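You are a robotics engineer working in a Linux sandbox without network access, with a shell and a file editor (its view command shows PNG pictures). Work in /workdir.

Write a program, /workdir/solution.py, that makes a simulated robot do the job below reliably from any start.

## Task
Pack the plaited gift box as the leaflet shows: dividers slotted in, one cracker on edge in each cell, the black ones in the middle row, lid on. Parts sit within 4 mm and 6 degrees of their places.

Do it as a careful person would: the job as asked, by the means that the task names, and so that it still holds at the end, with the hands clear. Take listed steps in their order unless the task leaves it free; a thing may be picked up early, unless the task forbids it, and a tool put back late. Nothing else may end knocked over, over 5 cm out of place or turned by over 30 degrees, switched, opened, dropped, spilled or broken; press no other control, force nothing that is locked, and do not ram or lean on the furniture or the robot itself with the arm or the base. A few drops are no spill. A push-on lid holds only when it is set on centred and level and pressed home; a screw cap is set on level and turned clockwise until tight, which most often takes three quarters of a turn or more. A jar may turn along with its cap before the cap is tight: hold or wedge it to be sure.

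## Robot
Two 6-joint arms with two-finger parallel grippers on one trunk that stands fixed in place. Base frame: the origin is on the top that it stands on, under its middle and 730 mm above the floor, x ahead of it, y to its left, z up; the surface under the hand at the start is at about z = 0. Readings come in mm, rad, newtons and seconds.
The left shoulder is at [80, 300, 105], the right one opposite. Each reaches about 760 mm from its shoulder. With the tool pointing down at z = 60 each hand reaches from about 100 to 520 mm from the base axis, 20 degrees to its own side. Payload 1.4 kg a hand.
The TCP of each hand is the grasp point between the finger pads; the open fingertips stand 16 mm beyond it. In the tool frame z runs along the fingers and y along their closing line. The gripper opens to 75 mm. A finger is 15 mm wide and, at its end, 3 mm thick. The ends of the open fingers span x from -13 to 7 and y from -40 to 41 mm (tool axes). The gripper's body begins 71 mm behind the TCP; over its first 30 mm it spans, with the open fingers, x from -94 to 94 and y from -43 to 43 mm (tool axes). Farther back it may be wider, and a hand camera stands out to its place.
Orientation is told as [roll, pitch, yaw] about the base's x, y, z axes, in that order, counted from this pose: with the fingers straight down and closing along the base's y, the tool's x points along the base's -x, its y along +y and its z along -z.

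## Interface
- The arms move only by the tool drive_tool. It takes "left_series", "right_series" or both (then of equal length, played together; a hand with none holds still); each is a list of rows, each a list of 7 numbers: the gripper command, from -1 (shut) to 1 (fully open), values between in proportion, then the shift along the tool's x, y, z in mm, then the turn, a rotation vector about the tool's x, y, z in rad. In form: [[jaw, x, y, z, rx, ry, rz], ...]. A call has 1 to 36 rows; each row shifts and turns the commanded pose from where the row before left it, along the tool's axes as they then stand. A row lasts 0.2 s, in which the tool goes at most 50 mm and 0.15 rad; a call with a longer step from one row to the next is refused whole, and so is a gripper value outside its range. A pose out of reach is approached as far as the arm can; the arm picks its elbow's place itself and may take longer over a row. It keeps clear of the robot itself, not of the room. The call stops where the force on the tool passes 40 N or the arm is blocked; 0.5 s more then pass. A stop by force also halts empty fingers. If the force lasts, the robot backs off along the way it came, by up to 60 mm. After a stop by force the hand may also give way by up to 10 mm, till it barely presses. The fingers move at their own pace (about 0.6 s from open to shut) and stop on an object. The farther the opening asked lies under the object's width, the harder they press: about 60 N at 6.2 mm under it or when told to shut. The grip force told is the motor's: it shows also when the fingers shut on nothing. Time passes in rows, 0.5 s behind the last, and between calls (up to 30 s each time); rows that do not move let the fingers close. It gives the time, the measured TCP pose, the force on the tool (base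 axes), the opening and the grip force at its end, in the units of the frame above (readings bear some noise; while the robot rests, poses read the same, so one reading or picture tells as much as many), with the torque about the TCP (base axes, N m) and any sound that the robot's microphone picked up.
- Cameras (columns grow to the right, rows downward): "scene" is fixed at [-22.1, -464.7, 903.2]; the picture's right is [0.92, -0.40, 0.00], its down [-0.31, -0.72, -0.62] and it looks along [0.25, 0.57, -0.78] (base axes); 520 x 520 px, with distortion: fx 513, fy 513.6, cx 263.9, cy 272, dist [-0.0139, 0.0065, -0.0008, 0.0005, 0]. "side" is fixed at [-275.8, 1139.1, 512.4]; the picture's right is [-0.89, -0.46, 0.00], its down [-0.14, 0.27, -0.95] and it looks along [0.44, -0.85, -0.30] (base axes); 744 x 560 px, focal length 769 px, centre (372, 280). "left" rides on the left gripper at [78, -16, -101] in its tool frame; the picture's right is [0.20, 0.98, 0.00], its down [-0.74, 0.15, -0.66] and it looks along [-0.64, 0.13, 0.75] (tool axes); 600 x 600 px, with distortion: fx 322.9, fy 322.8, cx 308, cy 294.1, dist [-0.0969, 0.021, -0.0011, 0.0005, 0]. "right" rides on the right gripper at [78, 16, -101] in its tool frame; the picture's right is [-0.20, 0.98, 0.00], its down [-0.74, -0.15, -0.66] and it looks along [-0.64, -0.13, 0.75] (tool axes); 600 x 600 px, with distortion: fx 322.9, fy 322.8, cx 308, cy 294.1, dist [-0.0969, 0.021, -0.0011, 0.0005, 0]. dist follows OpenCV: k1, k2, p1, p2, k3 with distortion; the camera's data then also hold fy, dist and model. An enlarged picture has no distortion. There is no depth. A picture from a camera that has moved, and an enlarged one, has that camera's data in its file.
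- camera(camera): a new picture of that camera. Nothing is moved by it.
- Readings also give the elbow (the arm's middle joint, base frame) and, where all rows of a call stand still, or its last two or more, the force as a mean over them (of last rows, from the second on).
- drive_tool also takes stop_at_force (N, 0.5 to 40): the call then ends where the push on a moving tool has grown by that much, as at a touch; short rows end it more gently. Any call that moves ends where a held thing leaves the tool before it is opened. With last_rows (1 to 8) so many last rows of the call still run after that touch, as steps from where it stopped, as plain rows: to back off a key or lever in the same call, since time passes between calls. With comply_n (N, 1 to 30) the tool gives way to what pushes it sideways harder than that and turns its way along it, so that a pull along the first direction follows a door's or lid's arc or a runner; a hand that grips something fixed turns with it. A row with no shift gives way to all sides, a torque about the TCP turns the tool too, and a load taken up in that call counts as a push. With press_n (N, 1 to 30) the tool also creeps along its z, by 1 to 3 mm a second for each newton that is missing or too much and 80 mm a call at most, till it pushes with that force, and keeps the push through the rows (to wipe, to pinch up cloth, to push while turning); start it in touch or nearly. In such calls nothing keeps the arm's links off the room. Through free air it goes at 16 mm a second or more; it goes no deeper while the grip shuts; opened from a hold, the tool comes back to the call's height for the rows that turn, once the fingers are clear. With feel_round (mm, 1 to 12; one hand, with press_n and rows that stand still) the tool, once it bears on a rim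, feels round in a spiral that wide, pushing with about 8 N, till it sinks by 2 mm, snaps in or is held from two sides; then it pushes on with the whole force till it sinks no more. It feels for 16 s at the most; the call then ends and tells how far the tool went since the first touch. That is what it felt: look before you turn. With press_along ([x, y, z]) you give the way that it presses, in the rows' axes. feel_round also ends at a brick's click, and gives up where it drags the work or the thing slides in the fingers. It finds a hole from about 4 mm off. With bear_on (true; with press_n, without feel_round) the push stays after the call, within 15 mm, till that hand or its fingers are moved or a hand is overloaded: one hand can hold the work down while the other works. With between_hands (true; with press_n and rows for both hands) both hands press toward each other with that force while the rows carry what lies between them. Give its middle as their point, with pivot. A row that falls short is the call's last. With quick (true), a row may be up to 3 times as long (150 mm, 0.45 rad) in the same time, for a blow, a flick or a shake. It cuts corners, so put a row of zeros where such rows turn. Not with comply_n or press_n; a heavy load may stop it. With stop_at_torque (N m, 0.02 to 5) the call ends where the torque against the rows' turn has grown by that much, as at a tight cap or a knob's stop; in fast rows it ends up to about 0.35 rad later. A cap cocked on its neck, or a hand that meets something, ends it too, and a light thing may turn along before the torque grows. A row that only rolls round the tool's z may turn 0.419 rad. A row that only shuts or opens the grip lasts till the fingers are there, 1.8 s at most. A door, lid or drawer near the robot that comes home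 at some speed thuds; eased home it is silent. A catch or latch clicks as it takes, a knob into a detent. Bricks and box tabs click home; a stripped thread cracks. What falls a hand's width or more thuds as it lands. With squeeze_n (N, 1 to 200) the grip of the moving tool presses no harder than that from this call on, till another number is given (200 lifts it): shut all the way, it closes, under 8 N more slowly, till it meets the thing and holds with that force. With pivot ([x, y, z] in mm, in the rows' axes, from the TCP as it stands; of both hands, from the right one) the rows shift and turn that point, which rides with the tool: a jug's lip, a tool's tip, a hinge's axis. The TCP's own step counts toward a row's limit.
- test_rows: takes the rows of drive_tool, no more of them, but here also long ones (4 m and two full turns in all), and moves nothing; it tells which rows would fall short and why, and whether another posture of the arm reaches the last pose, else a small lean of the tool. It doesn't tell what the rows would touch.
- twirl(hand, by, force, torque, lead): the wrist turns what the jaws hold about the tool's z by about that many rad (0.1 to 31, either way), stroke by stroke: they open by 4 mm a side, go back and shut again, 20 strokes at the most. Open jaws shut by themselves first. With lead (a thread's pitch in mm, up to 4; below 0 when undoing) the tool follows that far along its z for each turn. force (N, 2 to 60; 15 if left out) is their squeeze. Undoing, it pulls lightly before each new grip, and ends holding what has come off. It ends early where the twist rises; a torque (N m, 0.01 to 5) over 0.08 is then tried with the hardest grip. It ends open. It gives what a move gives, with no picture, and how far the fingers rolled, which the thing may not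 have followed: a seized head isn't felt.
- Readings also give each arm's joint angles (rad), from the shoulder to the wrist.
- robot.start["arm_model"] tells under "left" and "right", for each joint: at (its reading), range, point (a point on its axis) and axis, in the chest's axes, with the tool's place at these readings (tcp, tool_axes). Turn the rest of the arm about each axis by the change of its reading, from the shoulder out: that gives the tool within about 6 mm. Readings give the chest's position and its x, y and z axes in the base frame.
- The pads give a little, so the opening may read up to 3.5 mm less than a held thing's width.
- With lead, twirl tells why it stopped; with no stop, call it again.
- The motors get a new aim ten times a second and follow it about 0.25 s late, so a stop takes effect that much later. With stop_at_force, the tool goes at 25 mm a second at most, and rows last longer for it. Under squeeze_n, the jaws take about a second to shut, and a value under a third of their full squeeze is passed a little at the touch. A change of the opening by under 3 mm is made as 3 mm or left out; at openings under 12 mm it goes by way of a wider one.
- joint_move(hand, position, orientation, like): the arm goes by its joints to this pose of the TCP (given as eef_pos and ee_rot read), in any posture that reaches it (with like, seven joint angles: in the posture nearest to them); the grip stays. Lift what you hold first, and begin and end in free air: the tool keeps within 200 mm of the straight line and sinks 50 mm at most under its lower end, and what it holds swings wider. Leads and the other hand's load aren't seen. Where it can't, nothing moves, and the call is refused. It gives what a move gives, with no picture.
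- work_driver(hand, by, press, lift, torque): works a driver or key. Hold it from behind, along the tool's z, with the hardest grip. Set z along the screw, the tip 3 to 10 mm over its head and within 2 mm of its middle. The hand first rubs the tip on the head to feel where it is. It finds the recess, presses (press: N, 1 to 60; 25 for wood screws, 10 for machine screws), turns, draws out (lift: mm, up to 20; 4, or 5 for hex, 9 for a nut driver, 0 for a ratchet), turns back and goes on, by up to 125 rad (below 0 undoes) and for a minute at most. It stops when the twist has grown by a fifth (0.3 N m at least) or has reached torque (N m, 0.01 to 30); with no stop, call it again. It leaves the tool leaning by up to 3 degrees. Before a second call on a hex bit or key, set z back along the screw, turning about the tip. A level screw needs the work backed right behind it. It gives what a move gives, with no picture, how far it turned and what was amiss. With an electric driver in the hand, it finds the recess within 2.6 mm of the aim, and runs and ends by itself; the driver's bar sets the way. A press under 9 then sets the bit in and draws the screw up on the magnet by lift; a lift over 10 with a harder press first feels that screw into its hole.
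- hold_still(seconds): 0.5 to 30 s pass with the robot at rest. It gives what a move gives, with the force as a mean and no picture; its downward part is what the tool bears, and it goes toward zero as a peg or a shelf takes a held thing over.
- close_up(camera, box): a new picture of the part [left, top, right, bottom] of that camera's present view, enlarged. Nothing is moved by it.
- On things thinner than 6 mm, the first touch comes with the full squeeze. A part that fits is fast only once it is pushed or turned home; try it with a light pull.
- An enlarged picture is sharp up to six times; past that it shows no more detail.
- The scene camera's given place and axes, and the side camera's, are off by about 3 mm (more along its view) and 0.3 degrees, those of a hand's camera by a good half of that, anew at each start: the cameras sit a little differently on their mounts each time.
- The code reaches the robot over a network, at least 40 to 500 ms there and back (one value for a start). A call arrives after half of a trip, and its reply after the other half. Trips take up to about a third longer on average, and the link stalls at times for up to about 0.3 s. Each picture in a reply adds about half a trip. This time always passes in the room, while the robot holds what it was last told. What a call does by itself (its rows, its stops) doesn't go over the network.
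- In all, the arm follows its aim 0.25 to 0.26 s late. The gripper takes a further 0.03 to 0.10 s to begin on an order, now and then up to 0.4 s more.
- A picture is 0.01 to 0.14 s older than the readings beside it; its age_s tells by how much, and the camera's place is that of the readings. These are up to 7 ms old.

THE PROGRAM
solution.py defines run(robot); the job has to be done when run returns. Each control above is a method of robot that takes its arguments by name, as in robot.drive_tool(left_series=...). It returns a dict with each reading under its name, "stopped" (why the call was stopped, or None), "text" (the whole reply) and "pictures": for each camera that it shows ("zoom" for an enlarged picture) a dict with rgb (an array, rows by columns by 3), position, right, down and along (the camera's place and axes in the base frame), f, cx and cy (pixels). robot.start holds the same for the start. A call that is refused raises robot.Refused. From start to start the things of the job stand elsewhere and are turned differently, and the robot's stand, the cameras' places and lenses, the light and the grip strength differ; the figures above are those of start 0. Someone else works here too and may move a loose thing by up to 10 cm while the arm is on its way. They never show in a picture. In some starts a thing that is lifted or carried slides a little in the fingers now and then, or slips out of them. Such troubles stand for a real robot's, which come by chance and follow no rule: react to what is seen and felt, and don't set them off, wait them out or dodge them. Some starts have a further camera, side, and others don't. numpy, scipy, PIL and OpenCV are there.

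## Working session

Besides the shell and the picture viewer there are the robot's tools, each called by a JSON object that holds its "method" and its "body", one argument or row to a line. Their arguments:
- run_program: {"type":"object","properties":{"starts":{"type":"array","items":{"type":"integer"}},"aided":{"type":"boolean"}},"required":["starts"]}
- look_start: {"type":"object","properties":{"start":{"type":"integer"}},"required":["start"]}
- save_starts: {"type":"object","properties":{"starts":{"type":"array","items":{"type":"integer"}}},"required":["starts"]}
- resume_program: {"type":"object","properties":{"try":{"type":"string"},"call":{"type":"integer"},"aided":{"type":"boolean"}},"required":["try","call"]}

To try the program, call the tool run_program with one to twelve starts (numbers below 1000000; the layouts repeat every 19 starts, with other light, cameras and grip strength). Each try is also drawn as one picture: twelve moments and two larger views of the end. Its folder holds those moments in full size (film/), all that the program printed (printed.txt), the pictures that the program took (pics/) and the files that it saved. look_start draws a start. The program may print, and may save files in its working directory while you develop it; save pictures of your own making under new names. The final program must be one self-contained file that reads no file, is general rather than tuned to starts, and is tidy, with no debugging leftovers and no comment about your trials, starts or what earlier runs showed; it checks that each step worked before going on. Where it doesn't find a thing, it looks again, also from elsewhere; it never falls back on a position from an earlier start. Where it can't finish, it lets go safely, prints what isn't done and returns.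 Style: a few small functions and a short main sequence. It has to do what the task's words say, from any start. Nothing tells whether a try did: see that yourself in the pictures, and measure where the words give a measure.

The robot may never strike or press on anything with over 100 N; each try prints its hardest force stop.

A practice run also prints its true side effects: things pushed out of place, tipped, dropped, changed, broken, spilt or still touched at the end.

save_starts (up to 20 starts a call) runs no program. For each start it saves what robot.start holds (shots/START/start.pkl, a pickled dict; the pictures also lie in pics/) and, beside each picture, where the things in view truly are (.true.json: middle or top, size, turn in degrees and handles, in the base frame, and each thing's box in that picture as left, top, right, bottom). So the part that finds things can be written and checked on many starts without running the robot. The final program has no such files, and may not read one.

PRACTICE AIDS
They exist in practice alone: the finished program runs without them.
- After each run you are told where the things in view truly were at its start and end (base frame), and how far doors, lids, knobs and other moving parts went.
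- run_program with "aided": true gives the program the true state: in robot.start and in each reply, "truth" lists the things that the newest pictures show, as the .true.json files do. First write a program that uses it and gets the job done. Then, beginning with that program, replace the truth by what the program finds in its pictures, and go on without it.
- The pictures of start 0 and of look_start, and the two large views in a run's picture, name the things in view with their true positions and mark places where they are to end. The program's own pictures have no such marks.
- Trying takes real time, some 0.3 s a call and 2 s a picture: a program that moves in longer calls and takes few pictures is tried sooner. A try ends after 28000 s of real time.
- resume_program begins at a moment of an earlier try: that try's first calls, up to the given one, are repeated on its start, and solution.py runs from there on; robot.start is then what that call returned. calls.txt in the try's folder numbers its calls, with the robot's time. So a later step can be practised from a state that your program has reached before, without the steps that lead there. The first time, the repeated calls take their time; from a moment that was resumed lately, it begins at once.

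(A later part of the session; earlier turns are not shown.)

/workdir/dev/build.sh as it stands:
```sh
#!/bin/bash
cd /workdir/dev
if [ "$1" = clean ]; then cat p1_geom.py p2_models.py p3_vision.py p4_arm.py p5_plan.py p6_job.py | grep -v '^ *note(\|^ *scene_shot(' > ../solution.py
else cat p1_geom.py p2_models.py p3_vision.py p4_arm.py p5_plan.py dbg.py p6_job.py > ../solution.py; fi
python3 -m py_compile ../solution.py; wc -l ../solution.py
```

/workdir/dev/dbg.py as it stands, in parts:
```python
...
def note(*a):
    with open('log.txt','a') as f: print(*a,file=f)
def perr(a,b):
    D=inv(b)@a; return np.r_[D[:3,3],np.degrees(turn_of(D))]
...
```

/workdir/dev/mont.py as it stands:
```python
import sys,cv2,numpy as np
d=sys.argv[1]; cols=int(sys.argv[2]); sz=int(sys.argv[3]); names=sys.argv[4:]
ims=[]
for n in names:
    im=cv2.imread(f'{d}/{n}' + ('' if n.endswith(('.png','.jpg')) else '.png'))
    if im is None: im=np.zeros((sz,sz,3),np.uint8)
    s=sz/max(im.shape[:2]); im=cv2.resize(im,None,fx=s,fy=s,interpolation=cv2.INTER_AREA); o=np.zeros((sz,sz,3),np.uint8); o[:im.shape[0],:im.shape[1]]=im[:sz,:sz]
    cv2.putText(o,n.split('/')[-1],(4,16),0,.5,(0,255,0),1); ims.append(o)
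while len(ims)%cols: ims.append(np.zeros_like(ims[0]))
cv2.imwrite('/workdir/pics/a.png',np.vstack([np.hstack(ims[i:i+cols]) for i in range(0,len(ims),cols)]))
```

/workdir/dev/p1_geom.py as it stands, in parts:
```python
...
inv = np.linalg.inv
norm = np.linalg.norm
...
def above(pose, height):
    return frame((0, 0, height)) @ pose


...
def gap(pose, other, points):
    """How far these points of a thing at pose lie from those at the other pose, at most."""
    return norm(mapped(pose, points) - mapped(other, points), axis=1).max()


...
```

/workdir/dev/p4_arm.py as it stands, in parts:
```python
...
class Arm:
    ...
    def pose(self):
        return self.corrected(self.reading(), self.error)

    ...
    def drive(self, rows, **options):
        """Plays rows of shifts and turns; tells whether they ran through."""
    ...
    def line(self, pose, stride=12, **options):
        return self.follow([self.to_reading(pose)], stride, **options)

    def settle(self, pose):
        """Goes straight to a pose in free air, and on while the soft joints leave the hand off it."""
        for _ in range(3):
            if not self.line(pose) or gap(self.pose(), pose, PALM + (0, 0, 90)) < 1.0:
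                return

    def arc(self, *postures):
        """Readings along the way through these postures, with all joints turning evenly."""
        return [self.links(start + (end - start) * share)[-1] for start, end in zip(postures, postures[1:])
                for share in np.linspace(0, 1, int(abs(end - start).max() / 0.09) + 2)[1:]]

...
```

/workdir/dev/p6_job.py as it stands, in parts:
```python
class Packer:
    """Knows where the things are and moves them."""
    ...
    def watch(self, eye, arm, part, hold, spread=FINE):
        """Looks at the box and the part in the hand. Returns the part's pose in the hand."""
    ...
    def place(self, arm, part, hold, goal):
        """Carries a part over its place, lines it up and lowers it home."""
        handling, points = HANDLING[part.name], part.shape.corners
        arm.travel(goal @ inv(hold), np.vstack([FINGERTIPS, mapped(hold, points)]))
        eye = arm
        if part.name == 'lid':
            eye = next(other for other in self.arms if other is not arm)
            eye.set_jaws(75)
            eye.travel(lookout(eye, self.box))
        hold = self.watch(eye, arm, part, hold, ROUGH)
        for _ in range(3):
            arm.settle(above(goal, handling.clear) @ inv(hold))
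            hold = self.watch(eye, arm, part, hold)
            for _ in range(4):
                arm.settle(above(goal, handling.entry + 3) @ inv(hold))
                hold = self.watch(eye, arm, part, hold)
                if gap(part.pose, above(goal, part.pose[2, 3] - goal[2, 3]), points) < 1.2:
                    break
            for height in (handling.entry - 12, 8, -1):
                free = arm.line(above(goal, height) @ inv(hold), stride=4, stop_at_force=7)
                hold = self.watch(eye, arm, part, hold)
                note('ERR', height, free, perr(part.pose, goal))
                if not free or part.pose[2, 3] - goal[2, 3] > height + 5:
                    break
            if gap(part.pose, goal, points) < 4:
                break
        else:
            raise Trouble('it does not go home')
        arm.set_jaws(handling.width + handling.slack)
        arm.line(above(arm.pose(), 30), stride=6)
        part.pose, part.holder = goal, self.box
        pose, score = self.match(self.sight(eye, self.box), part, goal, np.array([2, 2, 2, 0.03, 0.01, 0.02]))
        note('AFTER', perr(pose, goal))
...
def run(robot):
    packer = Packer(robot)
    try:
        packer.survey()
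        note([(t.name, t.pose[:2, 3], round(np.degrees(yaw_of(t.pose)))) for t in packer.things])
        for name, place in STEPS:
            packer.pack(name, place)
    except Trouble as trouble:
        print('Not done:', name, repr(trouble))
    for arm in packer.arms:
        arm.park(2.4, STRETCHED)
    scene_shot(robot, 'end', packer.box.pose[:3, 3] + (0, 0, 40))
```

```bash
cd /workdir/dev && cat >> dbg.py <<'EOF'
_SEEN=[]; _BOX=[None]
def _tlog(r):
    T=[t for t in (r.get('truth') or []) if any(w in t['name'] for w in ('divider','cracker','plaited','cooling','slotted'))]
    for t in T:
        if t['name']=='plaited gift box' and _BOX[0] is None: _BOX[0]=np.array(t['centre'])*(1,1,0)
    out=[]
    for t in T:
        key=(t['name'],tuple(t['centre']),t['yaw'],t['tilt'])
        if key in _SEEN: continue
        old=[k for k in _SEEN if k[0]==key[0] and norm(np.subtract(k[1],key[1]))<30]
        for k in old: _SEEN.remove(k)
        _SEEN.append(key); c=np.array(t['centre'])-(_BOX[0] if _BOX[0] is not None else 0)
        out.append('%s(%d,%d,%d)y%d t%d'%(t['name'].split()[0 if 'plaited' not in t['name'] else -1],*c,t['yaw'],t['tilt']))
    if out: note('      T',' '.join(out))
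class Spy:
    def __init__(s,robot): s.r=robot; s.start=robot.start; s.Refused=robot.Refused; _tlog(robot.start)
    def __getattr__(s,k):
        f=getattr(s.r,k)
        def g(**a):
            r=f(**a)
            if r.get('pictures'): _tlog(r)
            if k=='drive_tool' and ('press_n' in a): note('   TEXT',[l for l in r['text'].split('\n') if not l.startswith(('left_','right_','chest','clock'))])
            return r
        return g
EOF
python3 - <<'EOF'
import re
p='/workdir/dev/p4_arm.py'; s=open(p).read()
s=s.replace('''    def arc(self, *postures):''','''    def press(self, force, seconds, **options):
        """Creeps straight down till the hand bears on something with this force."""
        return self.drive(np.zeros((round(5 * seconds), 6)), press_n=force, press_along=list(-self.pose()[2, :3]), **options)

    def arc(self, *postures):''')
open(p,'w').write(s)
p='/workdir/dev/p6_job.py'; s=open(p).read()
old=s[s.index("            for height in (handling.entry - 12, 8, -1):"):s.index("            if gap(part.pose, goal, points) < 4:")]
new='''            if part.name == 'lid':
                arm.press(8, 2, feel_round=4)
                hold = self.watch(eye, arm, part, hold)
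            else:
                for height in (handling.entry - 10, 7):
                    arm.line(above(goal, height) @ inv(hold), stride=4)
                    hold = self.watch(eye, arm, part, hold)
                    note('ERR', height, perr(part.pose, goal))
                    if part.pose[2, 3] - goal[2, 3] > height + 8:
                        break
                else:
                    arm.settle(above(goal, 5) @ inv(hold))
                    arm.press(3, 2)
                    hold = self.watch(eye, arm, part, hold)
            note('ERR', 0, perr(part.pose, goal))
'''
s=s.replace(old,new)
s=s.replace("    packer = Packer(robot)\n","    note((robot := Spy(robot)) and '')\n    packer = Packer(robot)\n")
open(p,'w').write(s)
EOF
./build.sh
```

```text
846 ../solution.py
```

{"method": "run_program", "body": {
  "starts": [0,2,6,16],
  "aided": true
}}

```text
start 0: the program ran to its end; ended at 278 s after 206 calls; force stops 0; side effects: gf black1 broken; picture: runs/010_start0/film.png
truly, at the start (base frame, mm): plaited lid middle [433.0, -148.0, 36.0], turned -78.0 degrees; long cream divider middle [449.0, 294.0, 27.0], turned -95.0 degrees; long cream divider middle [487.0, 290.0, 27.0], turned -95.0 degrees; short brown divider middle [411.0, 297.0, 27.0], turned -95.0 degrees; black fried cracker middle [149.0, 237.0, 38.0], turned -73.0 degrees; yellow fried cracker middle [202.0, 254.0, 38.0], turned -73.0 degrees; pink fried cracker middle [255.0, 271.0, 38.0], turned -73.0 degrees; pink fried cracker middle [134.0, -159.0, 38.0], turned -60.0 degrees; black fried cracker middle [183.0, -131.0, 38.0], turned -60.0 degrees; yellow fried cracker middle [231.0, -102.0, 38.0], turned -60.0 degrees; slotted block middle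 [449.0, 294.0, 9.0], turned -95.0 degrees; orange crank wheel middle [308.0, 445.0, 23.0], turned -90.0 degrees; cooling stand middle [202.0, 254.0, 17.0], turned -73.0 degrees; clear lid middle [445.0, 490.0, 13.0], turned -90.0 degrees; brass bush middle [235.0, 470.0, 5.0], turned -90.0 degrees; plaited gift box middle [290.0, 70.0, 32.0], turned -90.0 degrees
truly, at the end (base frame, mm): plaited lid middle [433.0, -148.0, 36.0], turned -78.0 degrees; long cream divider middle [309.0, 69.0, 32.0], turned 90.0 degrees; long cream divider middle [274.0, 69.0, 32.0], turned 90.0 degrees; short brown divider middle [292.0, 69.0, 32.0], turned 180.0 degrees; black fried cracker middle [296.0, 106.0, 43.0], turned -90.0 degrees; yellow fried cracker middle [205.0, 255.0, 39.0], turned -73.0 degrees; pink fried cracker middle [259.0, 271.0, 38.0], turned -74.0 degrees; pink fried cracker middle [131.0, -167.0, 39.0], turned -63.0 degrees; black fried cracker middle [-8000.0, 3150.0, -60730.0], turned -60.0 degrees; yellow fried cracker middle [232.0, -116.0, 39.0], turned -63.0 degrees
Not done: black Trouble('the fingers shut on nothing')

start 2: the program ran to its end; ended at 181 s after 120 calls; force stops 0; side effects: gf long1 is still touched; picture: runs/010_start2/film.png
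truly, at the start (base frame, mm): plaited lid middle [457.0, -212.0, 36.0], turned -92.0 degrees; long cream divider middle [461.0, 15.0, 27.0], turned -84.0 degrees; long cream divider middle [499.0, 19.0, 27.0], turned -84.0 degrees; short brown divider middle [423.0, 11.0, 27.0], turned -84.0 degrees; black fried cracker middle [239.0, 162.0, 38.0], turned -104.0 degrees; yellow fried cracker middle [293.0, 148.0, 38.0], turned -104.0 degrees; pink fried cracker middle [348.0, 135.0, 38.0], turned -104.0 degrees; pink fried cracker middle [225.0, -293.0, 38.0], turned -71.0 degrees; black fried cracker middle [278.0, -276.0, 38.0], turned -71.0 degrees; yellow fried cracker middle [332.0, -258.0, 38.0], turned -71.0 degrees; clear lid middle [445.0, 340.0, 13.0], turned -90.0 degrees; orange crank wheel middle [308.0, 295.0, 23.0], turned -90.0 degrees; white gear middle [320.0, 390.0, 6.0], turned -90.0 degrees; cooling stand middle [278.0, -276.0, 17.0], turned -71.0 degrees; brass bush middle [235.0, 320.0, 5.0], turned -90.0 degrees; cooling stand middle [293.0, 148.0, 17.0], turned -104.0 degrees
truly, at the end (base frame, mm): plaited lid middle [457.0, -212.0, 36.0], turned -92.0 degrees; long cream divider middle [309.0, -81.0, 32.0], turned -90.0 degrees; long cream divider middle [-416.0, 738.0, 173.0], turned 141.0 degrees; short brown divider middle [423.0, 11.0, 27.0], turned -84.0 degrees; black fried cracker middle [239.0, 162.0, 38.0], turned -104.0 degrees; yellow fried cracker middle [293.0, 148.0, 38.0], turned -104.0 degrees; pink fried cracker middle [348.0, 135.0, 38.0], turned -104.0 degrees; pink fried cracker middle [225.0, -293.0, 38.0], turned -71.0 degrees; black fried cracker middle [278.0, -276.0, 38.0], turned -71.0 degrees; yellow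 fried cracker middle [332.0, -258.0, 38.0], turned -71.0 degrees
Not done: long Trouble('it does not go home')

start 6: the program ran to its end; ended at 270 s after 199 calls; force stops 0; side effects: gf black1 broken; picture: runs/010_start6/film.png
truly, at the start (base frame, mm): plaited lid middle [431.0, -603.0, 36.0], turned -64.0 degrees; long cream divider middle [453.0, -160.0, 27.0], turned -121.0 degrees; long cream divider middle [486.0, -179.0, 27.0], turned -121.0 degrees; short brown divider middle [421.0, -140.0, 27.0], turned -121.0 degrees; black fried cracker middle [166.0, -141.0, 38.0], turned -97.0 degrees; yellow fried cracker middle [222.0, -148.0, 38.0], turned -97.0 degrees; pink fried cracker middle [277.0, -155.0, 38.0], turned -97.0 degrees; pink fried cracker middle [165.0, -576.0, 38.0], turned -121.0 degrees; black fried cracker middle [213.0, -605.0, 38.0], turned -121.0 degrees; yellow fried cracker middle [261.0, -633.0, 38.0], turned -121.0 degrees; blue gear bridge middle [405.0, 311.0, 19.0], turned -90.0 degrees; spinner base middle [295.0, 311.0, 77.0], turned -90.0 degrees; green axle cap middle [480.0, 240.0, 9.0], turned -90.0 degrees; plaited gift box middle [290.0, -380.0, 32.0], turned -90.0 degrees; small yellow gear middle [485.0, 170.0, 12.0], turned -90.0 degrees; slotted block middle [453.0, -160.0, 9.0], turned -121.0 degrees
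truly, at the end (base frame, mm): plaited lid middle [431.0, -603.0, 36.0], turned -64.0 degrees; long cream divider middle [308.0, -380.0, 32.0], turned 90.0 degrees; long cream divider middle [274.0, -381.0, 32.0], turned 90.0 degrees; short brown divider middle [291.0, -380.0, 32.0], turned -180.0 degrees; black fried cracker middle [290.0, -342.0, 43.0], turned 90.0 degrees; yellow fried cracker middle [222.0, -148.0, 38.0], turned -97.0 degrees; pink fried cracker middle [277.0, -155.0, 38.0], turned -97.0 degrees; pink fried cracker middle [165.0, -567.0, 39.0], turned -108.0 degrees; black fried cracker middle [-8000.0, 2700.0, -60730.0], turned -121.0 degrees; yellow fried cracker middle [272.0, -601.0, 39.0], turned -106.0 degrees
Not done: black Trouble('the fingers shut on nothing')

start 16: the program ran to its end; ended at 356 s after 271 calls; force stops 0; side effects: gf black1 broken; bit~0/4 is still touched; picture: runs/010_start16/film.png
truly, at the start (base frame, mm): plaited lid middle [420.0, -230.0, 36.0], turned -90.0 degrees; long cream divider middle [385.0, 186.0, 27.0], turned -93.0 degrees; long cream divider middle [423.0, 184.0, 27.0], turned -93.0 degrees; short brown divider middle [347.0, 188.0, 27.0], turned -93.0 degrees; black fried cracker middle [172.0, 220.0, 38.0], turned -112.0 degrees; yellow fried cracker middle [224.0, 199.0, 38.0], turned -112.0 degrees; pink fried cracker middle [276.0, 178.0, 38.0], turned -112.0 degrees; pink fried cracker middle [206.0, -266.0, 38.0], turned -70.0 degrees; black fried cracker middle [258.0, -247.0, 38.0], turned -70.0 degrees; yellow fried cracker middle [311.0, -227.0, 38.0], turned -70.0 degrees; clear lid middle [395.0, 390.0, 13.0], turned -90.0 degrees; slotted block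 middle [385.0, 186.0, 9.0], turned -93.0 degrees; cooling stand middle [258.0, -247.0, 17.0], turned -70.0 degrees; orange crank wheel middle [258.0, 345.0, 23.0], turned -90.0 degrees; white gear middle [270.0, 440.0, 6.0], turned -90.0 degrees; cooling stand middle [224.0, 199.0, 17.0], turned -112.0 degrees
truly, at the end (base frame, mm): plaited lid middle [420.0, -230.0, 36.0], turned -90.0 degrees; long cream divider middle [257.0, -32.0, 32.0], turned -90.0 degrees; long cream divider middle [222.0, -32.0, 32.0], turned -90.0 degrees; short brown divider middle [240.0, -31.0, 32.0], turned 0.0 degrees; black fried cracker middle [240.0, 6.0, 44.0], turned -90.0 degrees; yellow fried cracker middle [224.0, 199.0, 38.0], turned -112.0 degrees; pink fried cracker middle [276.0, 178.0, 38.0], turned -112.0 degrees; pink fried cracker middle [213.0, -269.0, 38.0], turned -75.0 degrees; black fried cracker middle [-8050.0, 3050.0, -60730.0], turned -70.0 degrees; yellow fried cracker middle [324.0, -238.0, 39.0], turned -75.0 degrees
Not done: black Trouble('it does not go home')
```

```bash
cd /workdir && awk '/^== black/{p++} p>=1' runs/010_start6/log.txt | cut -c1-250 | tail -n +20
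```

```text
  r t219 n44 sum [-151.2 -117.3  -39.8] at [ 297.3 -338.1  157.5] F [-1.2, -0.1, -1.4] op 22.6 8.9  
      T black(-5,38,129)y91 t92
   fit 048 short          sc 0.35 n 1177 d [-0.7  2.6 -4. ] [-1.4 -2.2 -0. ]
   fit 048 black          sc 0.27 n 56 d [-0.7  0.   0.8] [ 0.   0.8 -0. ]
  r t221 n2 sum [ 3.6  2.6 16.8] at [ 296.6 -338.9  143.3] F [0.2, 0.7, 0.4] op 22.6 9.6  
  r t222 n1 sum [0.8 0.8 0.6] at [ 298.2 -337.8  141.8] F [0.8, -0.7, 0.2] op 22.6 9.1  
  r t223 n1 sum [-0.6 -0.7 -0.7] at [ 298.1 -338.1  141.9] F [0.4, -0.4, -0.3] op 22.6 9.1  
      T black(-2,36,111)y90 t90
   fit 049 short          sc 0.35 n 1198 d [0.6 0.8 1.2] [ 0.2 -0.3  0.4]
   fit 049 black          sc 0.16 n 62 d [0.7 0.  1.3] [ 0.   0.5 -0. ]
  r t224 n2 sum [ 4.7  0.5 18. ] at [ 297.6 -338.9  122.7] F [0.5, -0.7, 0.2] op 22.6 9.6  
  r t225 n1 sum [ 0.7 -0.1  0.1] at [ 297.7 -338.5  122.7] F [0.3, 0.1, 0.6] op 22.6 9.4  
      T black(-1,37,93)y90 t90
   fit 050 short          sc 0.37 n 1106 d [-0.8 -0.6  1. ] [ 0.4 -0.2  0.1]
   fit 050 black          sc 0.20 n 53 d [-1.1  0.   0.4] [0.  0.2 0. ]
  r t227 n4 sum [ 2.7 -1.  12.6] at [ 298.1 -338.2  109.5] F [0.4, -1.1, 0.2] op 22.6 9.2  
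      T black(-1,37,80)y90 t89
   fit 051 short          sc 0.38 n 1082 d [ 0.9  0.4 -0.3] [-0.1  0.3 -0.1]
   fit 051 black          sc 0.13 n 61 d [-0.2  0.   0.5] [0.  0.2 0. ]
ERR 37 [-0.4 -0.6 37.1 -0.5  0.1  0.1]
  r t229 n8 sum [ 6.3 -1.3 29.4] at [ 295.9 -337.2   79.8] F [-0.2, -1.4, 0.9] op 22.6 9.4  
      T black(-2,38,50)y90 t90
   fit 052 short          sc 0.36 n 962 d [-0.6 -0.  -0.4] [ 0.1 -0.1  0.2]
   fit 052 black          sc 0.20 n 28 d [-0.3  0.   0.9] [0.  0.3 0. ]
ERR 7 [ 1.1  1.4  7.8 -0.1 -0.3  0.1]
  r t230 n1 sum [-0.3  1.4  3. ] at [ 297.6 -338.3   77.8] F [-1.3, 0.5, -1.8] op 22.6 9.3  
   TEXT ["right joints allow a turn about the tool's z of: [0.524, -3.84]"]
  r t233 n10 sum [0. 0. 0.] at [ 298.4 -337.6   73.1] F [0.6, -0.1, 2.8] op 22.6 9.4  
      T black(0,38,43)y90 t90
   fit 053 short          sc 0.36 n 904 d [-0.1 -0.7  0.1] [ 0.  -0.  -0.1]
   fit 053 black          sc 0.11 n 27 d [ 0.4 -0.  -0.6] [-0.  -0.3  0. ]
ERR 0 [ 1.4 -1.2  0.6 -0.2 -0.3  0.1]
  r t234 n1 sum [0. 0. 0.] at [ 297.9 -337.    69.9] F [0.0, -0.9, -0.1] op 26.7 0.1  
  r t236 n6 sum [ -5.7   0.9 -29.4] at [ 300.3 -337.7   96.1] F [0.2, -0.3, -1.3] op 26.7 0.0  
   fit 054 short          sc 0.35 n 1145 d [-0.5 -0.1  0.6] [-0.1 -0.2 -0.1]
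   fit 054 black          sc 0.22 n 78 d [-0.6  0.1  0.6] [ 0.2  0.  -0. ]
AFTER [-0.6  0.1  0.6  0.2  0.  -0. ]
== black right [ 0.2  0.  -1. ] [ 220.1 -607.9   38.5]
  r t238 n1 sum [0. 0. 0.] at [ 300.4 -337.2   95.7] F [1.3, 0.2, 0.2] op 42.6 0.0  
  r t241 n12 sum [-282.6    6.5   37.2] at [ 222.  -598.6  115.7] F [-1.6, 2.0, -1.4] op 42.6 0.1  
   fit 055 stand          sc 0.30 n 530 d [ 2.  -3.5  0.6] [-1.3  1.1  0.1]
  r t242 n2 sum [-2.   6.5 15.8] at [ 226.1 -603.3   99.4] F [0.1, 0.5, 1.7] op 42.6 0.1  
  r t243 n1 sum [ 1.4 -2.8  1.9] at [ 223.5 -601.4   95.7] F [-0.1, -0.7, 0.2] op 42.6 0.0  
  r t244 n1 sum [ 0.5  0.5 -1.6] at [ 224.6 -600.4   95. ] F [0.6, -0.3, 0.6] op 42.6 0.1  
   fit 056 stand          sc 0.25 n 523 d [ 0.6 -0.5 -0.6] [ 0.1 -0.   0.3]
   fit 056 black          sc 0.41 n 90 d [-2.6  1.2 -0. ] [ 0.2 -0.   0.1]
  r t245 n1 sum [ 1.5  2.4 -1.8] at [ 225.5 -599.2   96.2] F [1.4, -1.5, 0.5] op 42.6 0.0  
  r t246 n1 sum [ 0.2  1.1 -1. ] at [ 226.5 -599.8   97.3] F [-0.5, -1.3, 0.3] op 42.6 0.0  
   fit 057 stand          sc 0.31 n 532 d [ 0.2 -0.   0.6] [ 0.1 -0.1  0. ]
   fit 057 black          sc 0.25 n 70 d [ 0.1  0.4 -0. ] [ 0. -0.  0.]
  r t247 n2 sum [ 5.6 -0.2 23.1] at [ 228.1 -599.8   78.3] F [0.5, -1.9, 1.8] op 42.6 0.0  
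  r t248 n1 sum [ 0.5 -1.2  5.1] at [ 227.6 -599.2   71. ] F [-0.1, 0.8, -0.1] op 42.6 0.1  
  r t248 n1 sum [-1.3 -0.3 -2. ] at [ 225.9 -600.    71.5] F [0.8, -0.9, 1.0] op 42.6 0.0  
   fit 058 stand          sc 0.31 n 489 d [-2.  -1.8 -0.1] [ 0.2  0.1 -0.3]
  r t250 n1 sum [-1.1 -0.8  2.7] at [ 227.9 -599.1   70.1] F [0.2, 2.1, -0.2] op 42.6 0.0  
  r t250 n1 sum [-0.8 -0.6  1.1] at [ 227.3 -599.9   69.8] F [0.8, 0.8, -0.2] op 42.6 0.0  
  r t251 n1 sum [ 0.1 -0.5  0.6] at [ 226.9 -599.5   69.8] F [1.9, -2.3, 1.6] op 42.6 0.0  
   fit 059 stand          sc 0.30 n 490 d [ 0.2 -1.   0.4] [ 0.3 -0.2 -0. ]
  r t254 n1 sum [0. 0. 0.] at [ 226.7 -598.7   69. ] F [0.0, -1.4, 0.1] op 18.0 0.1 stopped in row 1 (right hand): the held thing left the tool; the commanded pose is now the measured one ['crash']
  l t260 n28 sum [-1.1 -1.2  3. ] at [-413.6  733.6  195.1] F [-1.8, 1.7, 0.9] op 75.1 0.0  
  r t269 n41 sum [-153.5 -437.5  116.8] at [-403.9 -727.8  187.7] F [-0.2, 0.5, -0.2] op 0.0 29.7  
      T pink(-125,-187,39)y-108 t90 black(-8290,3080,-60730)y-121 t91 yellow(-18,-221,39)y-106 t91
```

```bash
cd /workdir && for r in 009_start6 010_start6 010_start0 010_start16; do echo == $r; awk '/^== black/{p++} p>=1' runs/$r/log.txt | grep -E "^==|n1 sum \[0. 0. 0.\]|crash" -A1 | grep -v "^--\|fit" | cut -c1-210 | head -24; done
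```

```text
== 009_start6
== black right [-0.2  0.  -1. ] [ 171.8 -142.6   38.5]
  r t178 n1 sum [0. 0. 0.] at [ 289.9 -384.6   79.2] F [-0.2, -0.4, -0.4] op 42.9 0.0  
  r t182 n17 sum [-45.  281.7 -25.4] at [ 173.  -149.3  113.4] F [0.6, -1.7, -0.5] op 42.9 0.0  
  r t193 n1 sum [0. 0. 0.] at [ 170.8 -153.5   69.4] F [0.1, -0.1, -0.9] op 22.9 5.0  
  r t218 n1 sum [0. 0. 0.] at [ 297.7 -337.5   73.7] F [0.6, 1.0, 0.0] op 26.7 0.1  
  r t220 n6 sum [ -6.1   0.7 -29.4] at [ 297.3 -337.3  100.5] F [-0.1, 0.2, -0.8] op 26.7 0.0  
== black right [ 0.2  0.  -1. ] [ 220.1 -607.9   38.5]
  r t222 n1 sum [0. 0. 0.] at [ 298.6 -335.9  102.1] F [1.5, -0.4, 0.6] op 42.9 0.2  
  r t225 n12 sum [-282.     8.7   46.2] at [ 221.5 -598.2  110.3] F [-0.3, 1.1, 0.0] op 42.9 0.0  
  r t236 n1 sum [0. 0. 0.] at [ 228.8 -598.6   69.4] F [0.6, 0.6, 0.7] op 22.9 6.1  
  r t252 n1 sum [0. 0. 0.] at [ 297.5 -416.1   73.1] F [-1.0, -0.3, 0.6] op 27.0 0.0  
  r t254 n5 sum [ -6.2   0.8 -29.3] at [ 299.1 -416.5   98.9] F [0.5, -1.4, 0.3] op 27.0 0.0  
== yellow right [-0.2  0.  -1. ] [ 227.4 -149.8   38.5]
  r t255 n1 sum [0. 0. 0.] at [ 298.4 -417.    98.5] F [-0.2, -0.5, -0.6] op 42.9 0.1  
  r t265 n41 sum [105.7 193.  -32.9] at [ 226.5 -158.8  114. ] F [-0.2, 1.6, 0.2] op 42.9 0.0  
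  r t277 n1 sum [0. 0. 0.] at [ 225.3 -162.7   68.8] F [0.3, -0.5, 0.0] op 22.9 5.4  
  r t299 n1 sum [0. 0. 0.] at [ 333.7 -334.9   74.9] F [-0.6, 0.7, -0.3] op 26.7 0.1  
  r t300 n5 sum [ -5.8   0.8 -29.4] at [ 334.4 -335.5  100.3] F [0.1, 0.1, -0.5] op 26.7 0.1  
== yellow right [ 0.2  0.  -1. ] [ 267.8 -637.4   38.5]
  r t302 n1 sum [0. 0. 0.] at [ 334.6 -336.7   99.9] F [-0.7, 0.2, -0.2] op 42.9 0.0  
  r t304 n11 sum [-306.6   29.8   46.4] at [ 270.3 -631.3  111.2] F [1.0, -0.8, 0.6] op 42.9 0.1  
  r t315 n1 sum [0. 0. 0.] at [ 271.1 -629.5   68. ] F [0.6, -1.1, 0.5] op 22.9 5.8  
  r t334 n1 sum [0. 0. 0.] at [ 332.7 -416.4   71. ] F [-0.1, -0.2, -0.2] op 26.7 0.0  
  r t336 n5 sum [ -5.7   0.4 -29.5] at [ 334.9 -416.8   95.2] F [0.4, 0.0, -0.4] op 26.7 0.1  
== 010_start6
== black right [-0.2  0.  -1. ] [ 171.9 -142.6   38.5]
  r t193 n1 sum [0. 0. 0.] at [ 291.4 -385.5   78.2] F [-0.8, -0.9, -0.3] op 42.9 0.0  
  r t197 n17 sum [-44.9 283.  -27.8] at [ 171.3 -149.6  113.3] F [0.3, -1.1, 0.1] op 42.9 0.1  
  r t208 n1 sum [0. 0. 0.] at [ 170.3 -152.6   68. ] F [-0.4, 0.4, 0.7] op 22.6 8.8  
  r t234 n1 sum [0. 0. 0.] at [ 297.9 -337.    69.9] F [0.0, -0.9, -0.1] op 26.7 0.1  
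  r t236 n6 sum [ -5.7   0.9 -29.4] at [ 300.3 -337.7   96.1] F [0.2, -0.3, -1.3] op 26.7 0.0  
== black right [ 0.2  0.  -1. ] [ 220.1 -607.9   38.5]
  r t238 n1 sum [0. 0. 0.] at [ 300.4 -337.2   95.7] F [1.3, 0.2, 0.2] op 42.6 0.0  
  r t241 n12 sum [-282.6    6.5   37.2] at [ 222.  -598.6  115.7] F [-1.6, 2.0, -1.4] op 42.6 0.1  
  r t254 n1 sum [0. 0. 0.] at [ 226.7 -598.7   69. ] F [0.0, -1.4, 0.1] op 18.0 0.1 stopped in row 1 (right hand): the held thing left the tool; the commanded pose is now the measured one ['crash']
  l t260 n28 sum [-1.1 -1.2  3. ] at [-413.6  733.6  195.1] F [-1.8, 1.7, 0.9] op 75.1 0.0  
== 010_start0
== black left [ 0.  0. -1.] [150.5 237.6  38.5]
  l t202 n1 sum [0. 0. 0.] at [287.4  69.1  79. ] F [0.2, 0.4, -0.9] op 43.0 0.0  
  l t206 n16 sum [188.5  68.7 -41.5] at [151.  242.6 112.7] F [0.1, 0.2, 1.1] op 43.0 0.1  
  l t215 n1 sum [0. 0. 0.] at [149.9 248.3  71.2] F [0.5, 0.5, 0.4] op 22.8 5.3  
      T black(-138,168,39)y-74 t91 yellow(-85,185,39)y-73 t90 pink(-31,201,38)y-74 t90 cooling(-85,185,17)y-74 t0
  l t240 n1 sum [0. 0. 0.] at [296.4 120.   73.2] F [-0.2, 0.6, 0.1] op 26.8 0.0  
  l t242 n6 sum [ -0.5  -1.1 -30. ] at [296.7 119.6  97.8] F [-0.6, 0.1, -0.9] op 26.8 0.0  
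== black left [ 0.2  0.  -1. ] [ 185.  -131.1   38.5]
  l t243 n1 sum [0. 0. 0.] at [297.  119.8  97.5] F [1.0, 0.8, -0.1] op 42.8 0.1  
  l t246 n13 sum [-200.3 -161.7   -2. ] at [ 180.7 -124.2  115.6] F [0.7, 3.5, -0.8] op 42.8 0.1  
  l t257 n1 sum [0. 0. 0.] at [ 177.1 -122.2   68.5] F [-0.5, 2.8, -0.2] op 17.2 0.1 stopped in row 1 (left hand): the held thing left the tool; the commanded pose is now the measured one ['crash']
  l t272 n68 sum [ -65.  1336.     9.1] at [-422.1  721.2  200.1] F [2.4, -4.1, -0.8] op 0.0 3.3  
== 010_start16
== black left [ 0.2  0.  -1. ] [174.3 217.2  38.5]
  l t192 n1 sum [0. 0. 0.] at [237.2 -37.5  82. ] F [0.2, 0.3, -0.4] op 42.9 0.1  
  l t198 n27 sum [169.4 122.9 -56.3] at [178.9 223.1 114. ] F [0.0, -1.1, 0.9] op 42.9 0.1  
  l t213 n1 sum [0. 0. 0.] at [178.6 226.7  68.6] F [0.7, -0.4, -0.2] op 23.0 7.0  
      T black(-69,250,39)y-111 t93
  l t235 n1 sum [0. 0. 0.] at [243.8  15.1  72.9] F [-0.7, -0.9, -0.4] op 26.8 0.1  
  l t236 n5 sum [ -7.   -0.4 -29.2] at [243.5  16.7  91.8] F [-0.3, 0.7, -0.1] op 26.8 0.0  
== black right [ 0.2  0.  -1. ] [ 259.  -247.8   38.5]
  l t246 n38 sum [ -97.3  898.9 -158.3] at [127.5 661.7 255. ] F [-0.6, -0.1, -1.3] op 26.8 0.1  
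  r t247 n1 sum [0. 0. 0.] at [-410.4 -736.2  194.9] F [1.9, 2.9, -1.0] op 42.9 0.0  
  r t260 n61 sum [ 241.9  852.7 -296.8] at [ 256.4 -236.4  110.8] F [1.6, -0.2, 1.0] op 42.9 0.2  
  r t270 n1 sum [0. 0. 0.] at [ 256.4 -237.8   68.6] F [-0.3, 1.0, -0.1] op 19.8 5.3  ['crash']
      T pink(-27,-239,38)y-75 t90 black(-8290,3080,-60730)y-70 t89 yellow(84,-208,39)y-75 t90 cooling(28,-222,17)y-75 t0
```

```bash
cd /workdir && python3 dev/mont.py runs/010_start6 3 520 v046.jpg v047.jpg v056.jpg v058.jpg v059.jpg end.png; awk '/^== black/{p++} p>=1' runs/010_start6/log.txt | cut -c1-150 | head -20
```

```text
== black right [-0.2  0.  -1. ] [ 171.9 -142.6   38.5]
  r t193 n1 sum [0. 0. 0.] at [ 291.4 -385.5   78.2] F [-0.8, -0.9, -0.3] op 42.9 0.0  
  r t197 n17 sum [-44.9 283.  -27.8] at [ 171.3 -149.6  113.3] F [0.3, -1.1, 0.1] op 42.9 0.1  
   fit 043 stand          sc 0.39 n 658 d [ 0.2 -0.5  0.3] [0.6 2.5 0. ]
  r t199 n2 sum [ 4.7  4.  15.4] at [ 169.9 -152.9   98.1] F [-0.3, 1.0, 0.0] op 42.9 0.0  
  r t200 n1 sum [-2.1 -0.5  1.4] at [ 169.6 -150.9   97.2] F [0.6, 0.5, 0.7] op 42.9 0.0  
  r t200 n1 sum [-0.4 -1.1  0.1] at [ 171.8 -151.3   96.7] F [-0.3, -0.6, 0.3] op 42.9 0.0  
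   fit 044 stand          sc 0.38 n 603 d [ 1.2 -0.1 -0.4] [-0.   0.2 -0.4]
   fit 044 black          sc 0.29 n 89 d [ 2.7 -0.4 -0. ] [-0.2  0.   0.1]
  r t202 n3 sum [ 7.4 -0.6 23. ] at [ 169.7 -152.3   73.9] F [0.4, -0.2, 0.9] op 42.9 0.1  
  r t203 n1 sum [ 1.1 -0.6  0.5] at [ 170.1 -153.4   72.3] F [0.0, 1.5, 0.4] op 42.9 0.0  
   fit 045 stand          sc 0.37 n 605 d [ 0.3 -0.1  0.3] [0.  0.1 0. ]
  r t204 n1 sum [ 0.6 -0.2  2.8] at [ 169.6 -153.3   69.7] F [-0.1, 1.1, 0.6] op 42.9 0.0  
  r t204 n1 sum [-0.  -0.6  0.5] at [ 170.4 -153.7   68.4] F [-0.4, -0.4, 0.1] op 42.9 0.2  
  r t205 n1 sum [-0.5  0.3 -0.7] at [ 170.  -153.5   67.9] F [-0.5, 0.2, 0.3] op 42.9 0.1  
   fit 046 stand          sc 0.34 n 526 d [-0.  -0.2  0.2] [-0.   0.   0.2]
  r t208 n1 sum [0. 0. 0.] at [ 170.3 -152.6   68. ] F [-0.4, 0.4, 0.7] op 22.6 8.8  
   fit 047 black          sc 0.16 n 48 d [ 0. -0.  0.] [-0.2 -0.   0.1]
  r t209 n5 sum [ -7.5   1.  -34.2] at [ 170.4 -152.7  100.4] F [-0.4, -0.4, -1.2] op 22.6 9.3  
  r t219 n44 sum [-151.2 -117.3  -39.8] at [ 297.3 -338.1  157.5] F [-1.2, -0.1, -1.4] op 22.6 8.9  
```

View /workdir/pics/a.png

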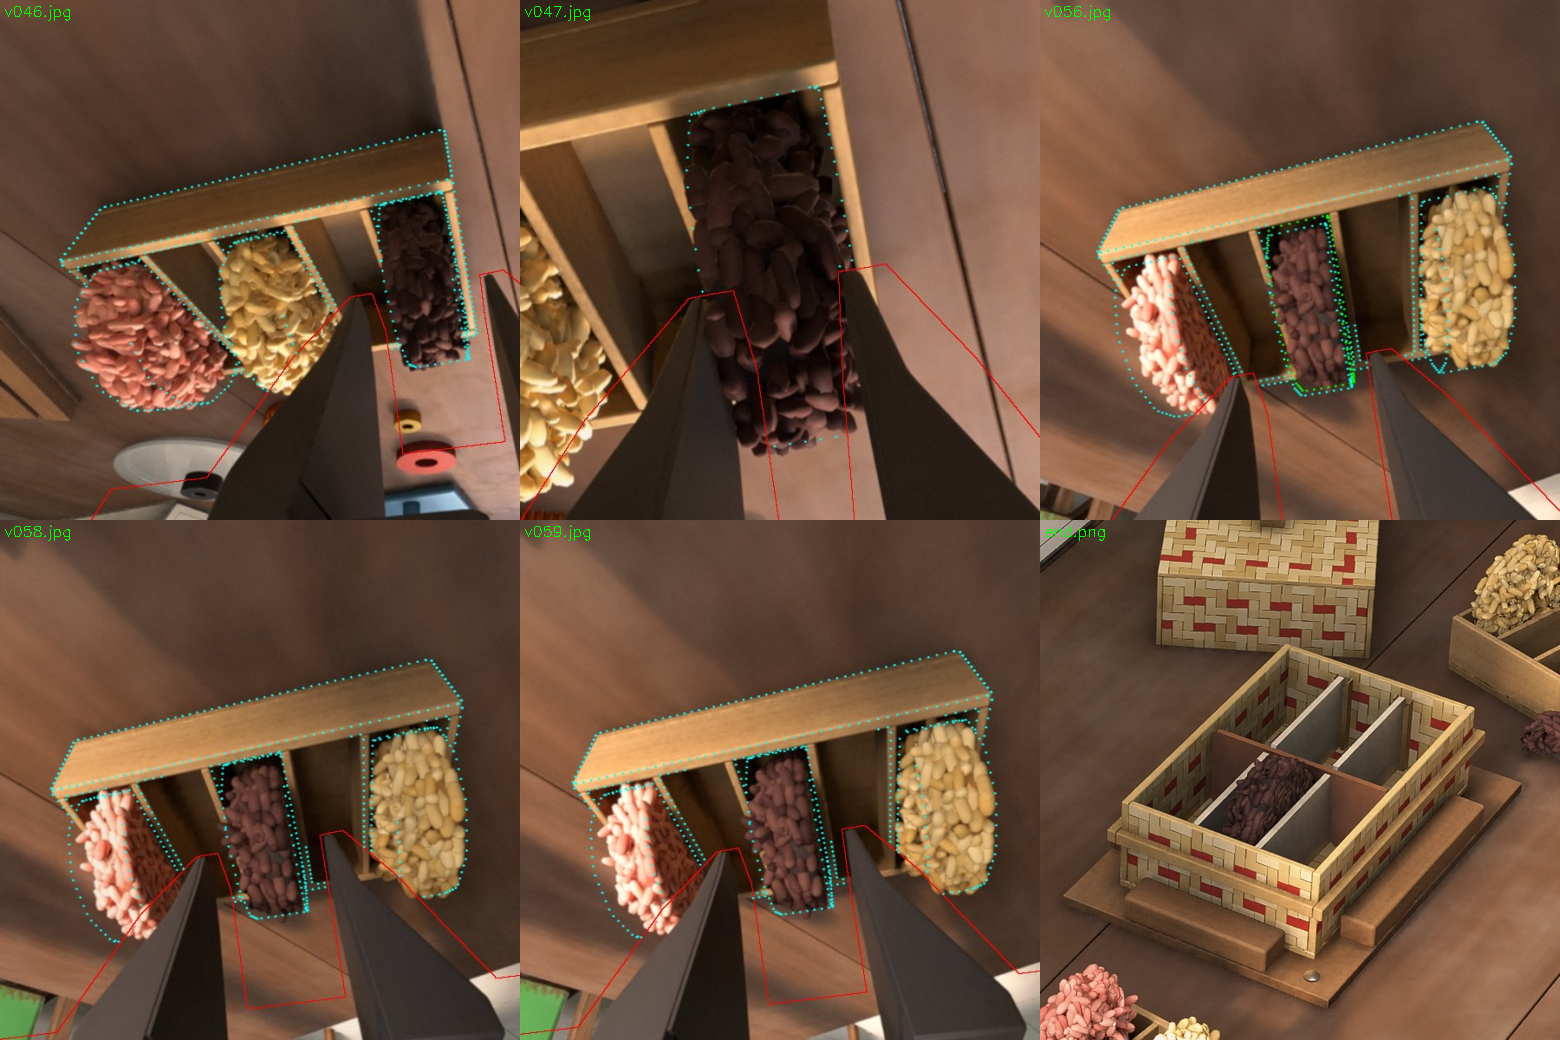

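```bash
cd /workdir && tail -12 runs/010_start6/calls.txt; cat > solution.py <<'EOF'
def run(robot):
    def jaw(w, **k):
        r = robot.drive_tool(right_series=[[max(-1, w / 37.5 - 1), 0, 0, 0, 0, 0, 0]], **k)
        return r
    t = robot.start['clock']
    for s in (1, 2, 3):
        out = []
        for i in range(8):
            r0 = jaw(30 + (i % 2) * 13 + i * 0.37, squeeze_n=s)
            r = jaw(0, squeeze_n=s)
            out.append((r['right_opening'], r['right_grasp_force'], round(r['clock'] - r0['clock'], 1)))
            if r['stopped'] or 'crash' in r['text']:
                print(s, out, 'BROKE'); return
        print(s, out)
    out = []
    for s in (4, 5, 6, 7, 8, 9, 10, 11, 12, 13, 14, 16, 18, 20, 23, 26, 30):
        r = jaw(0, squeeze_n=s)
        out.append((s, r['right_opening'], r['right_grasp_force']))
        if r['stopped'] or 'crash' in r['text']:
            break
    print(out)
EOF
```

```text
188 247.6 s drive_tool
189 248.5 s drive_tool
190 248.6 s close_up
191 249.6 s drive_tool
192 250.4 s drive_tool
193 251.1 s drive_tool
194 251.2 s close_up
195 253.8 s drive_tool
196 260.1 s drive_tool
197 267.9 s drive_tool
198 269.4 s drive_tool
199 269.5 s close_up
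```

{"method": "resume_program", "body": {
  "try": "runs/010_start6",
  "call": 194
}}

```text
start 6: the program ran to its end; ended at 254 s after 2 calls; force stops 0; side effects: gf black1 broken; picture: runs/011_start6/film.png
truly, at the start (base frame, mm): plaited lid middle [431.0, -603.0, 36.0], turned -64.0 degrees; long cream divider middle [453.0, -160.0, 27.0], turned -121.0 degrees; long cream divider middle [486.0, -179.0, 27.0], turned -121.0 degrees; short brown divider middle [421.0, -140.0, 27.0], turned -121.0 degrees; black fried cracker middle [166.0, -141.0, 38.0], turned -97.0 degrees; yellow fried cracker middle [222.0, -148.0, 38.0], turned -97.0 degrees; pink fried cracker middle [277.0, -155.0, 38.0], turned -97.0 degrees; pink fried cracker middle [165.0, -576.0, 38.0], turned -121.0 degrees; black fried cracker middle [213.0, -605.0, 38.0], turned -121.0 degrees; yellow fried cracker middle [261.0, -633.0, 38.0], turned -121.0 degrees; blue gear bridge middle [405.0, 311.0, 19.0], turned -90.0 degrees; spinner base middle [295.0, 311.0, 77.0], turned -90.0 degrees; green axle cap middle [480.0, 240.0, 9.0], turned -90.0 degrees; plaited gift box middle [290.0, -380.0, 32.0], turned -90.0 degrees; small yellow gear middle [485.0, 170.0, 12.0], turned -90.0 degrees; slotted block middle [453.0, -160.0, 9.0], turned -121.0 degrees
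truly, at the end (base frame, mm): plaited lid middle [431.0, -603.0, 36.0], turned -64.0 degrees; long cream divider middle [308.0, -380.0, 32.0], turned 90.0 degrees; long cream divider middle [274.0, -381.0, 32.0], turned 90.0 degrees; short brown divider middle [291.0, -380.0, 32.0], turned -180.0 degrees; black fried cracker middle [290.0, -342.0, 43.0], turned 90.0 degrees; yellow fried cracker middle [222.0, -148.0, 38.0], turned -97.0 degrees; pink fried cracker middle [277.0, -155.0, 38.0], turned -97.0 degrees; pink fried cracker middle [164.0, -567.0, 39.0], turned -109.0 degrees; black fried cracker middle [-8000.0, 2700.0, -60730.0], turned -121.0 degrees; yellow fried cracker middle [264.0, -587.0, 57.0], turned -74.0 degrees; cooling stand middle [219.0, -583.0, 17.0], turned -109.0 degrees; plaited gift box middle [291.0, -380.0, 32.0], turned -90.0 degrees
1 [(18.0, 0.0, 1.6)] BROKE
```

```bash
cd /workdir && cat > solution.py <<'EOF'
def run(robot):
    def jaw(w, **k):
        r = robot.drive_tool(right_series=[[max(-1, w / 37.5 - 1), 0, 0, 0, 0, 0, 0]], **k)
        return r
    out = []
    for w in (26, 25, 24.5, 24, 23.6, 23.3, 23, 22.7, 22.4, 22.1, 21.8, 21.5, 21, 20.5, 20):
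        r0 = jaw(30, squeeze_n=200)
        r = jaw(w)
        out.append((w, r0['right_opening'], r['right_opening'], r['right_grasp_force'], round(r['clock'] - r0['clock'], 1)))
        if r['stopped'] or 'crash' in r['text'] + r0['text']:
            out.append(('crash' in r0['text'], r['text'].split('\n')[0][:200]))
            break
    print(out)
EOF
```

```text
(no output)
```

{"method": "resume_program", "body": {
  "try": "runs/010_start6",
  "call": 194
}}

```text
start 6: the program ran to its end; ended at 279 s after 24 calls; force stops 0; side effects: gf black1 broken; picture: runs/012_start6/film.png
truly, at the start (base frame, mm): plaited lid middle [431.0, -603.0, 36.0], turned -64.0 degrees; long cream divider middle [453.0, -160.0, 27.0], turned -121.0 degrees; long cream divider middle [486.0, -179.0, 27.0], turned -121.0 degrees; short brown divider middle [421.0, -140.0, 27.0], turned -121.0 degrees; black fried cracker middle [166.0, -141.0, 38.0], turned -97.0 degrees; yellow fried cracker middle [222.0, -148.0, 38.0], turned -97.0 degrees; pink fried cracker middle [277.0, -155.0, 38.0], turned -97.0 degrees; pink fried cracker middle [165.0, -576.0, 38.0], turned -121.0 degrees; black fried cracker middle [213.0, -605.0, 38.0], turned -121.0 degrees; yellow fried cracker middle [261.0, -633.0, 38.0], turned -121.0 degrees; blue gear bridge middle [405.0, 311.0, 19.0], turned -90.0 degrees; spinner base middle [295.0, 311.0, 77.0], turned -90.0 degrees; green axle cap middle [480.0, 240.0, 9.0], turned -90.0 degrees; plaited gift box middle [290.0, -380.0, 32.0], turned -90.0 degrees; small yellow gear middle [485.0, 170.0, 12.0], turned -90.0 degrees; slotted block middle [453.0, -160.0, 9.0], turned -121.0 degrees
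truly, at the end (base frame, mm): plaited lid middle [431.0, -603.0, 36.0], turned -64.0 degrees; long cream divider middle [308.0, -380.0, 32.0], turned 90.0 degrees; long cream divider middle [274.0, -381.0, 32.0], turned 90.0 degrees; short brown divider middle [291.0, -380.0, 32.0], turned -180.0 degrees; black fried cracker middle [290.0, -342.0, 43.0], turned 90.0 degrees; yellow fried cracker middle [222.0, -148.0, 38.0], turned -97.0 degrees; pink fried cracker middle [277.0, -155.0, 38.0], turned -97.0 degrees; pink fried cracker middle [165.0, -576.0, 38.0], turned -121.0 degrees; black fried cracker middle [-8000.0, 2700.0, -60730.0], turned -121.0 degrees; yellow fried cracker middle [261.0, -634.0, 38.0], turned -122.0 degrees; cooling stand middle [213.0, -605.0, 17.0], turned -121.0 degrees; plaited gift box middle [291.0, -380.0, 32.0], turned -90.0 degrees
[(26, 29.6, 25.5, 0.1, 1.3), (25, 29.6, 24.6, 0.1, 0.8), (24.5, 29.6, 24.6, 0.0, 0.9), (24, 29.6, 23.5, 0.0, 0.8), (23.6, 29.6, 23.5, 0.1, 0.9), (23.3, 29.6, 23.5, 0.0, 1.0), (23, 29.6, 22.9, 1.7, 0.8), (22.7, 29.9, 22.9, 0.3, 5.5), (22.4, 29.9, 22.9, 4.6, 1.0), (22.1, 29.9, 22.6, 5.0, 1.0), (21.8, 29.6, 22.6, 5.9, 1.0), (21.5, 29.6, 21.5, 0.0, 1.2), (False, 'clock: 278.7')]
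```

```bash
cd /workdir && cat > solution.py <<'EOF'
def run(robot):
    def jaw(w, side='right', **k):
        return robot.drive_tool(**{side + '_series': [[max(-1, w / 37.5 - 1), 0, 0, 0, 0, 0, 0]]}, **k)
    for side in ('left', 'right'):
        out = []
        for w in range(14):
            jaw(33, side)
            out.append((round(27.6 - 0.2 * w, 1), jaw(27.6 - 0.2 * w, side)[side + '_opening']))
        print(side, ' '.join('%s>%s' % o for o in out))
    for w in (23, 22.7, 22.4, 22.1, 21.8, 21.5, 21.2, 20.9, 20.5, 20):
        out = []
        for s in (200, 5, 2, 200, 5, 2) if w > 22.2 else (5, 2, 5, 2, 2, 2):
            r0 = jaw(27, squeeze_n=200)
            r = jaw(w, squeeze_n=s)
            out.append('s%s:%s/%s' % (s, r['right_opening'], r['right_grasp_force']))
            if r['stopped'] or 'crash' in r['text'] + r0['text'] or r['right_opening'] < 21.9:
                print(w, *out, 'BROKE')
                return
        print(w, *out)
EOF
```

```text
(no output)
```

{"method": "resume_program", "body": {
  "try": "runs/010_start6",
  "call": 194
}}

```text
start 6: the program ran to its end; ended at 331 s after 82 calls; force stops 0; side effects: gf black1 broken; picture: runs/013_start6/film.png
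truly, at the start (base frame, mm): plaited lid middle [431.0, -603.0, 36.0], turned -64.0 degrees; long cream divider middle [453.0, -160.0, 27.0], turned -121.0 degrees; long cream divider middle [486.0, -179.0, 27.0], turned -121.0 degrees; short brown divider middle [421.0, -140.0, 27.0], turned -121.0 degrees; black fried cracker middle [166.0, -141.0, 38.0], turned -97.0 degrees; yellow fried cracker middle [222.0, -148.0, 38.0], turned -97.0 degrees; pink fried cracker middle [277.0, -155.0, 38.0], turned -97.0 degrees; pink fried cracker middle [165.0, -576.0, 38.0], turned -121.0 degrees; black fried cracker middle [213.0, -605.0, 38.0], turned -121.0 degrees; yellow fried cracker middle [261.0, -633.0, 38.0], turned -121.0 degrees; blue gear bridge middle [405.0, 311.0, 19.0], turned -90.0 degrees; spinner base middle [295.0, 311.0, 77.0], turned -90.0 degrees; green axle cap middle [480.0, 240.0, 9.0], turned -90.0 degrees; plaited gift box middle [290.0, -380.0, 32.0], turned -90.0 degrees; small yellow gear middle [485.0, 170.0, 12.0], turned -90.0 degrees; slotted block middle [453.0, -160.0, 9.0], turned -121.0 degrees
truly, at the end (base frame, mm): plaited lid middle [431.0, -603.0, 36.0], turned -64.0 degrees; long cream divider middle [308.0, -380.0, 32.0], turned 90.0 degrees; long cream divider middle [274.0, -381.0, 32.0], turned 90.0 degrees; short brown divider middle [291.0, -380.0, 32.0], turned -180.0 degrees; black fried cracker middle [290.0, -342.0, 43.0], turned 90.0 degrees; yellow fried cracker middle [222.0, -148.0, 38.0], turned -97.0 degrees; pink fried cracker middle [277.0, -155.0, 38.0], turned -97.0 degrees; pink fried cracker middle [165.0, -566.0, 38.0], turned -111.0 degrees; black fried cracker middle [-8000.0, 2700.0, -60730.0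], turned -121.0 degrees; yellow fried cracker middle [272.0, -601.0, 39.0], turned -110.0 degrees; cooling stand middle [218.0, -584.0, 17.0], turned -110.0 degrees; plaited gift box middle [291.0, -380.0, 32.0], turned -90.0 degrees
left 27.6>27.8 27.4>27.8 27.2>26.7 27.0>26.7 26.8>26.7 26.6>26.7 26.4>26.7 26.2>25.8 26.0>25.8 25.8>25.8 25.6>25.8 25.4>25.8 25.2>24.6 25.0>24.6
right 27.6>27.5 27.4>27.5 27.2>27.5 27.0>26.7 26.8>26.7 26.6>26.7 26.4>26.7 26.2>26.7 26.0>25.5 25.8>25.5 25.6>25.5 25.4>25.5 25.2>25.5 25.0>24.6
23 s200:22.9/1.9 s5:23.2/0.7 s2:22.6/8.6 s200:22.9/1.6 s5:23.2/0.8 s2:23.2/0.2
22.7 s200:23.2/0.1 s5:23.2/0.2 s2:23.2/0.1 s200:23.2/0.0 s5:23.2/0.0 s2:22.6/7.5
22.4 s200:22.6/0.0 BROKE
```

```bash
cd /workdir && grep -E " (19[2-4]|23[5-7]|27[6-8])\.[0-9] s" runs/009_start6/calls.txt; cat > solution.py <<'EOF'
def run(robot):
    def jaw(w, side='right', **k):
        return robot.drive_tool(**{side + '_series': [[max(-1, w / 37.5 - 1), 0, 0, 0, 0, 0, 0]]}, **k)
    out = []
    for s in (5, 3, 2, 1, 1, 2, 3, 4, 5, 6, 7, 8, 9, 10, 11, 12, 13, 14, 16, 18, 20, 25):
        t = robot.hold_still(seconds=0.5)['clock']
        r = jaw(0, squeeze_n=s)
        out.append('s%s:%s/%s(%.1f)' % (s, r['right_opening'], r['right_grasp_force'], r['clock'] - t))
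        if r['stopped'] or 'crash' in r['text'] or r['right_opening'] < 21:
            break
    print(*out)
EOF
```

```text
136 192.7 s drive_tool
137 192.8 s close_up
138 194.4 s drive_tool
176 236.5 s drive_tool
177 236.6 s close_up
215 277.3 s drive_tool
216 277.4 s close_up
```

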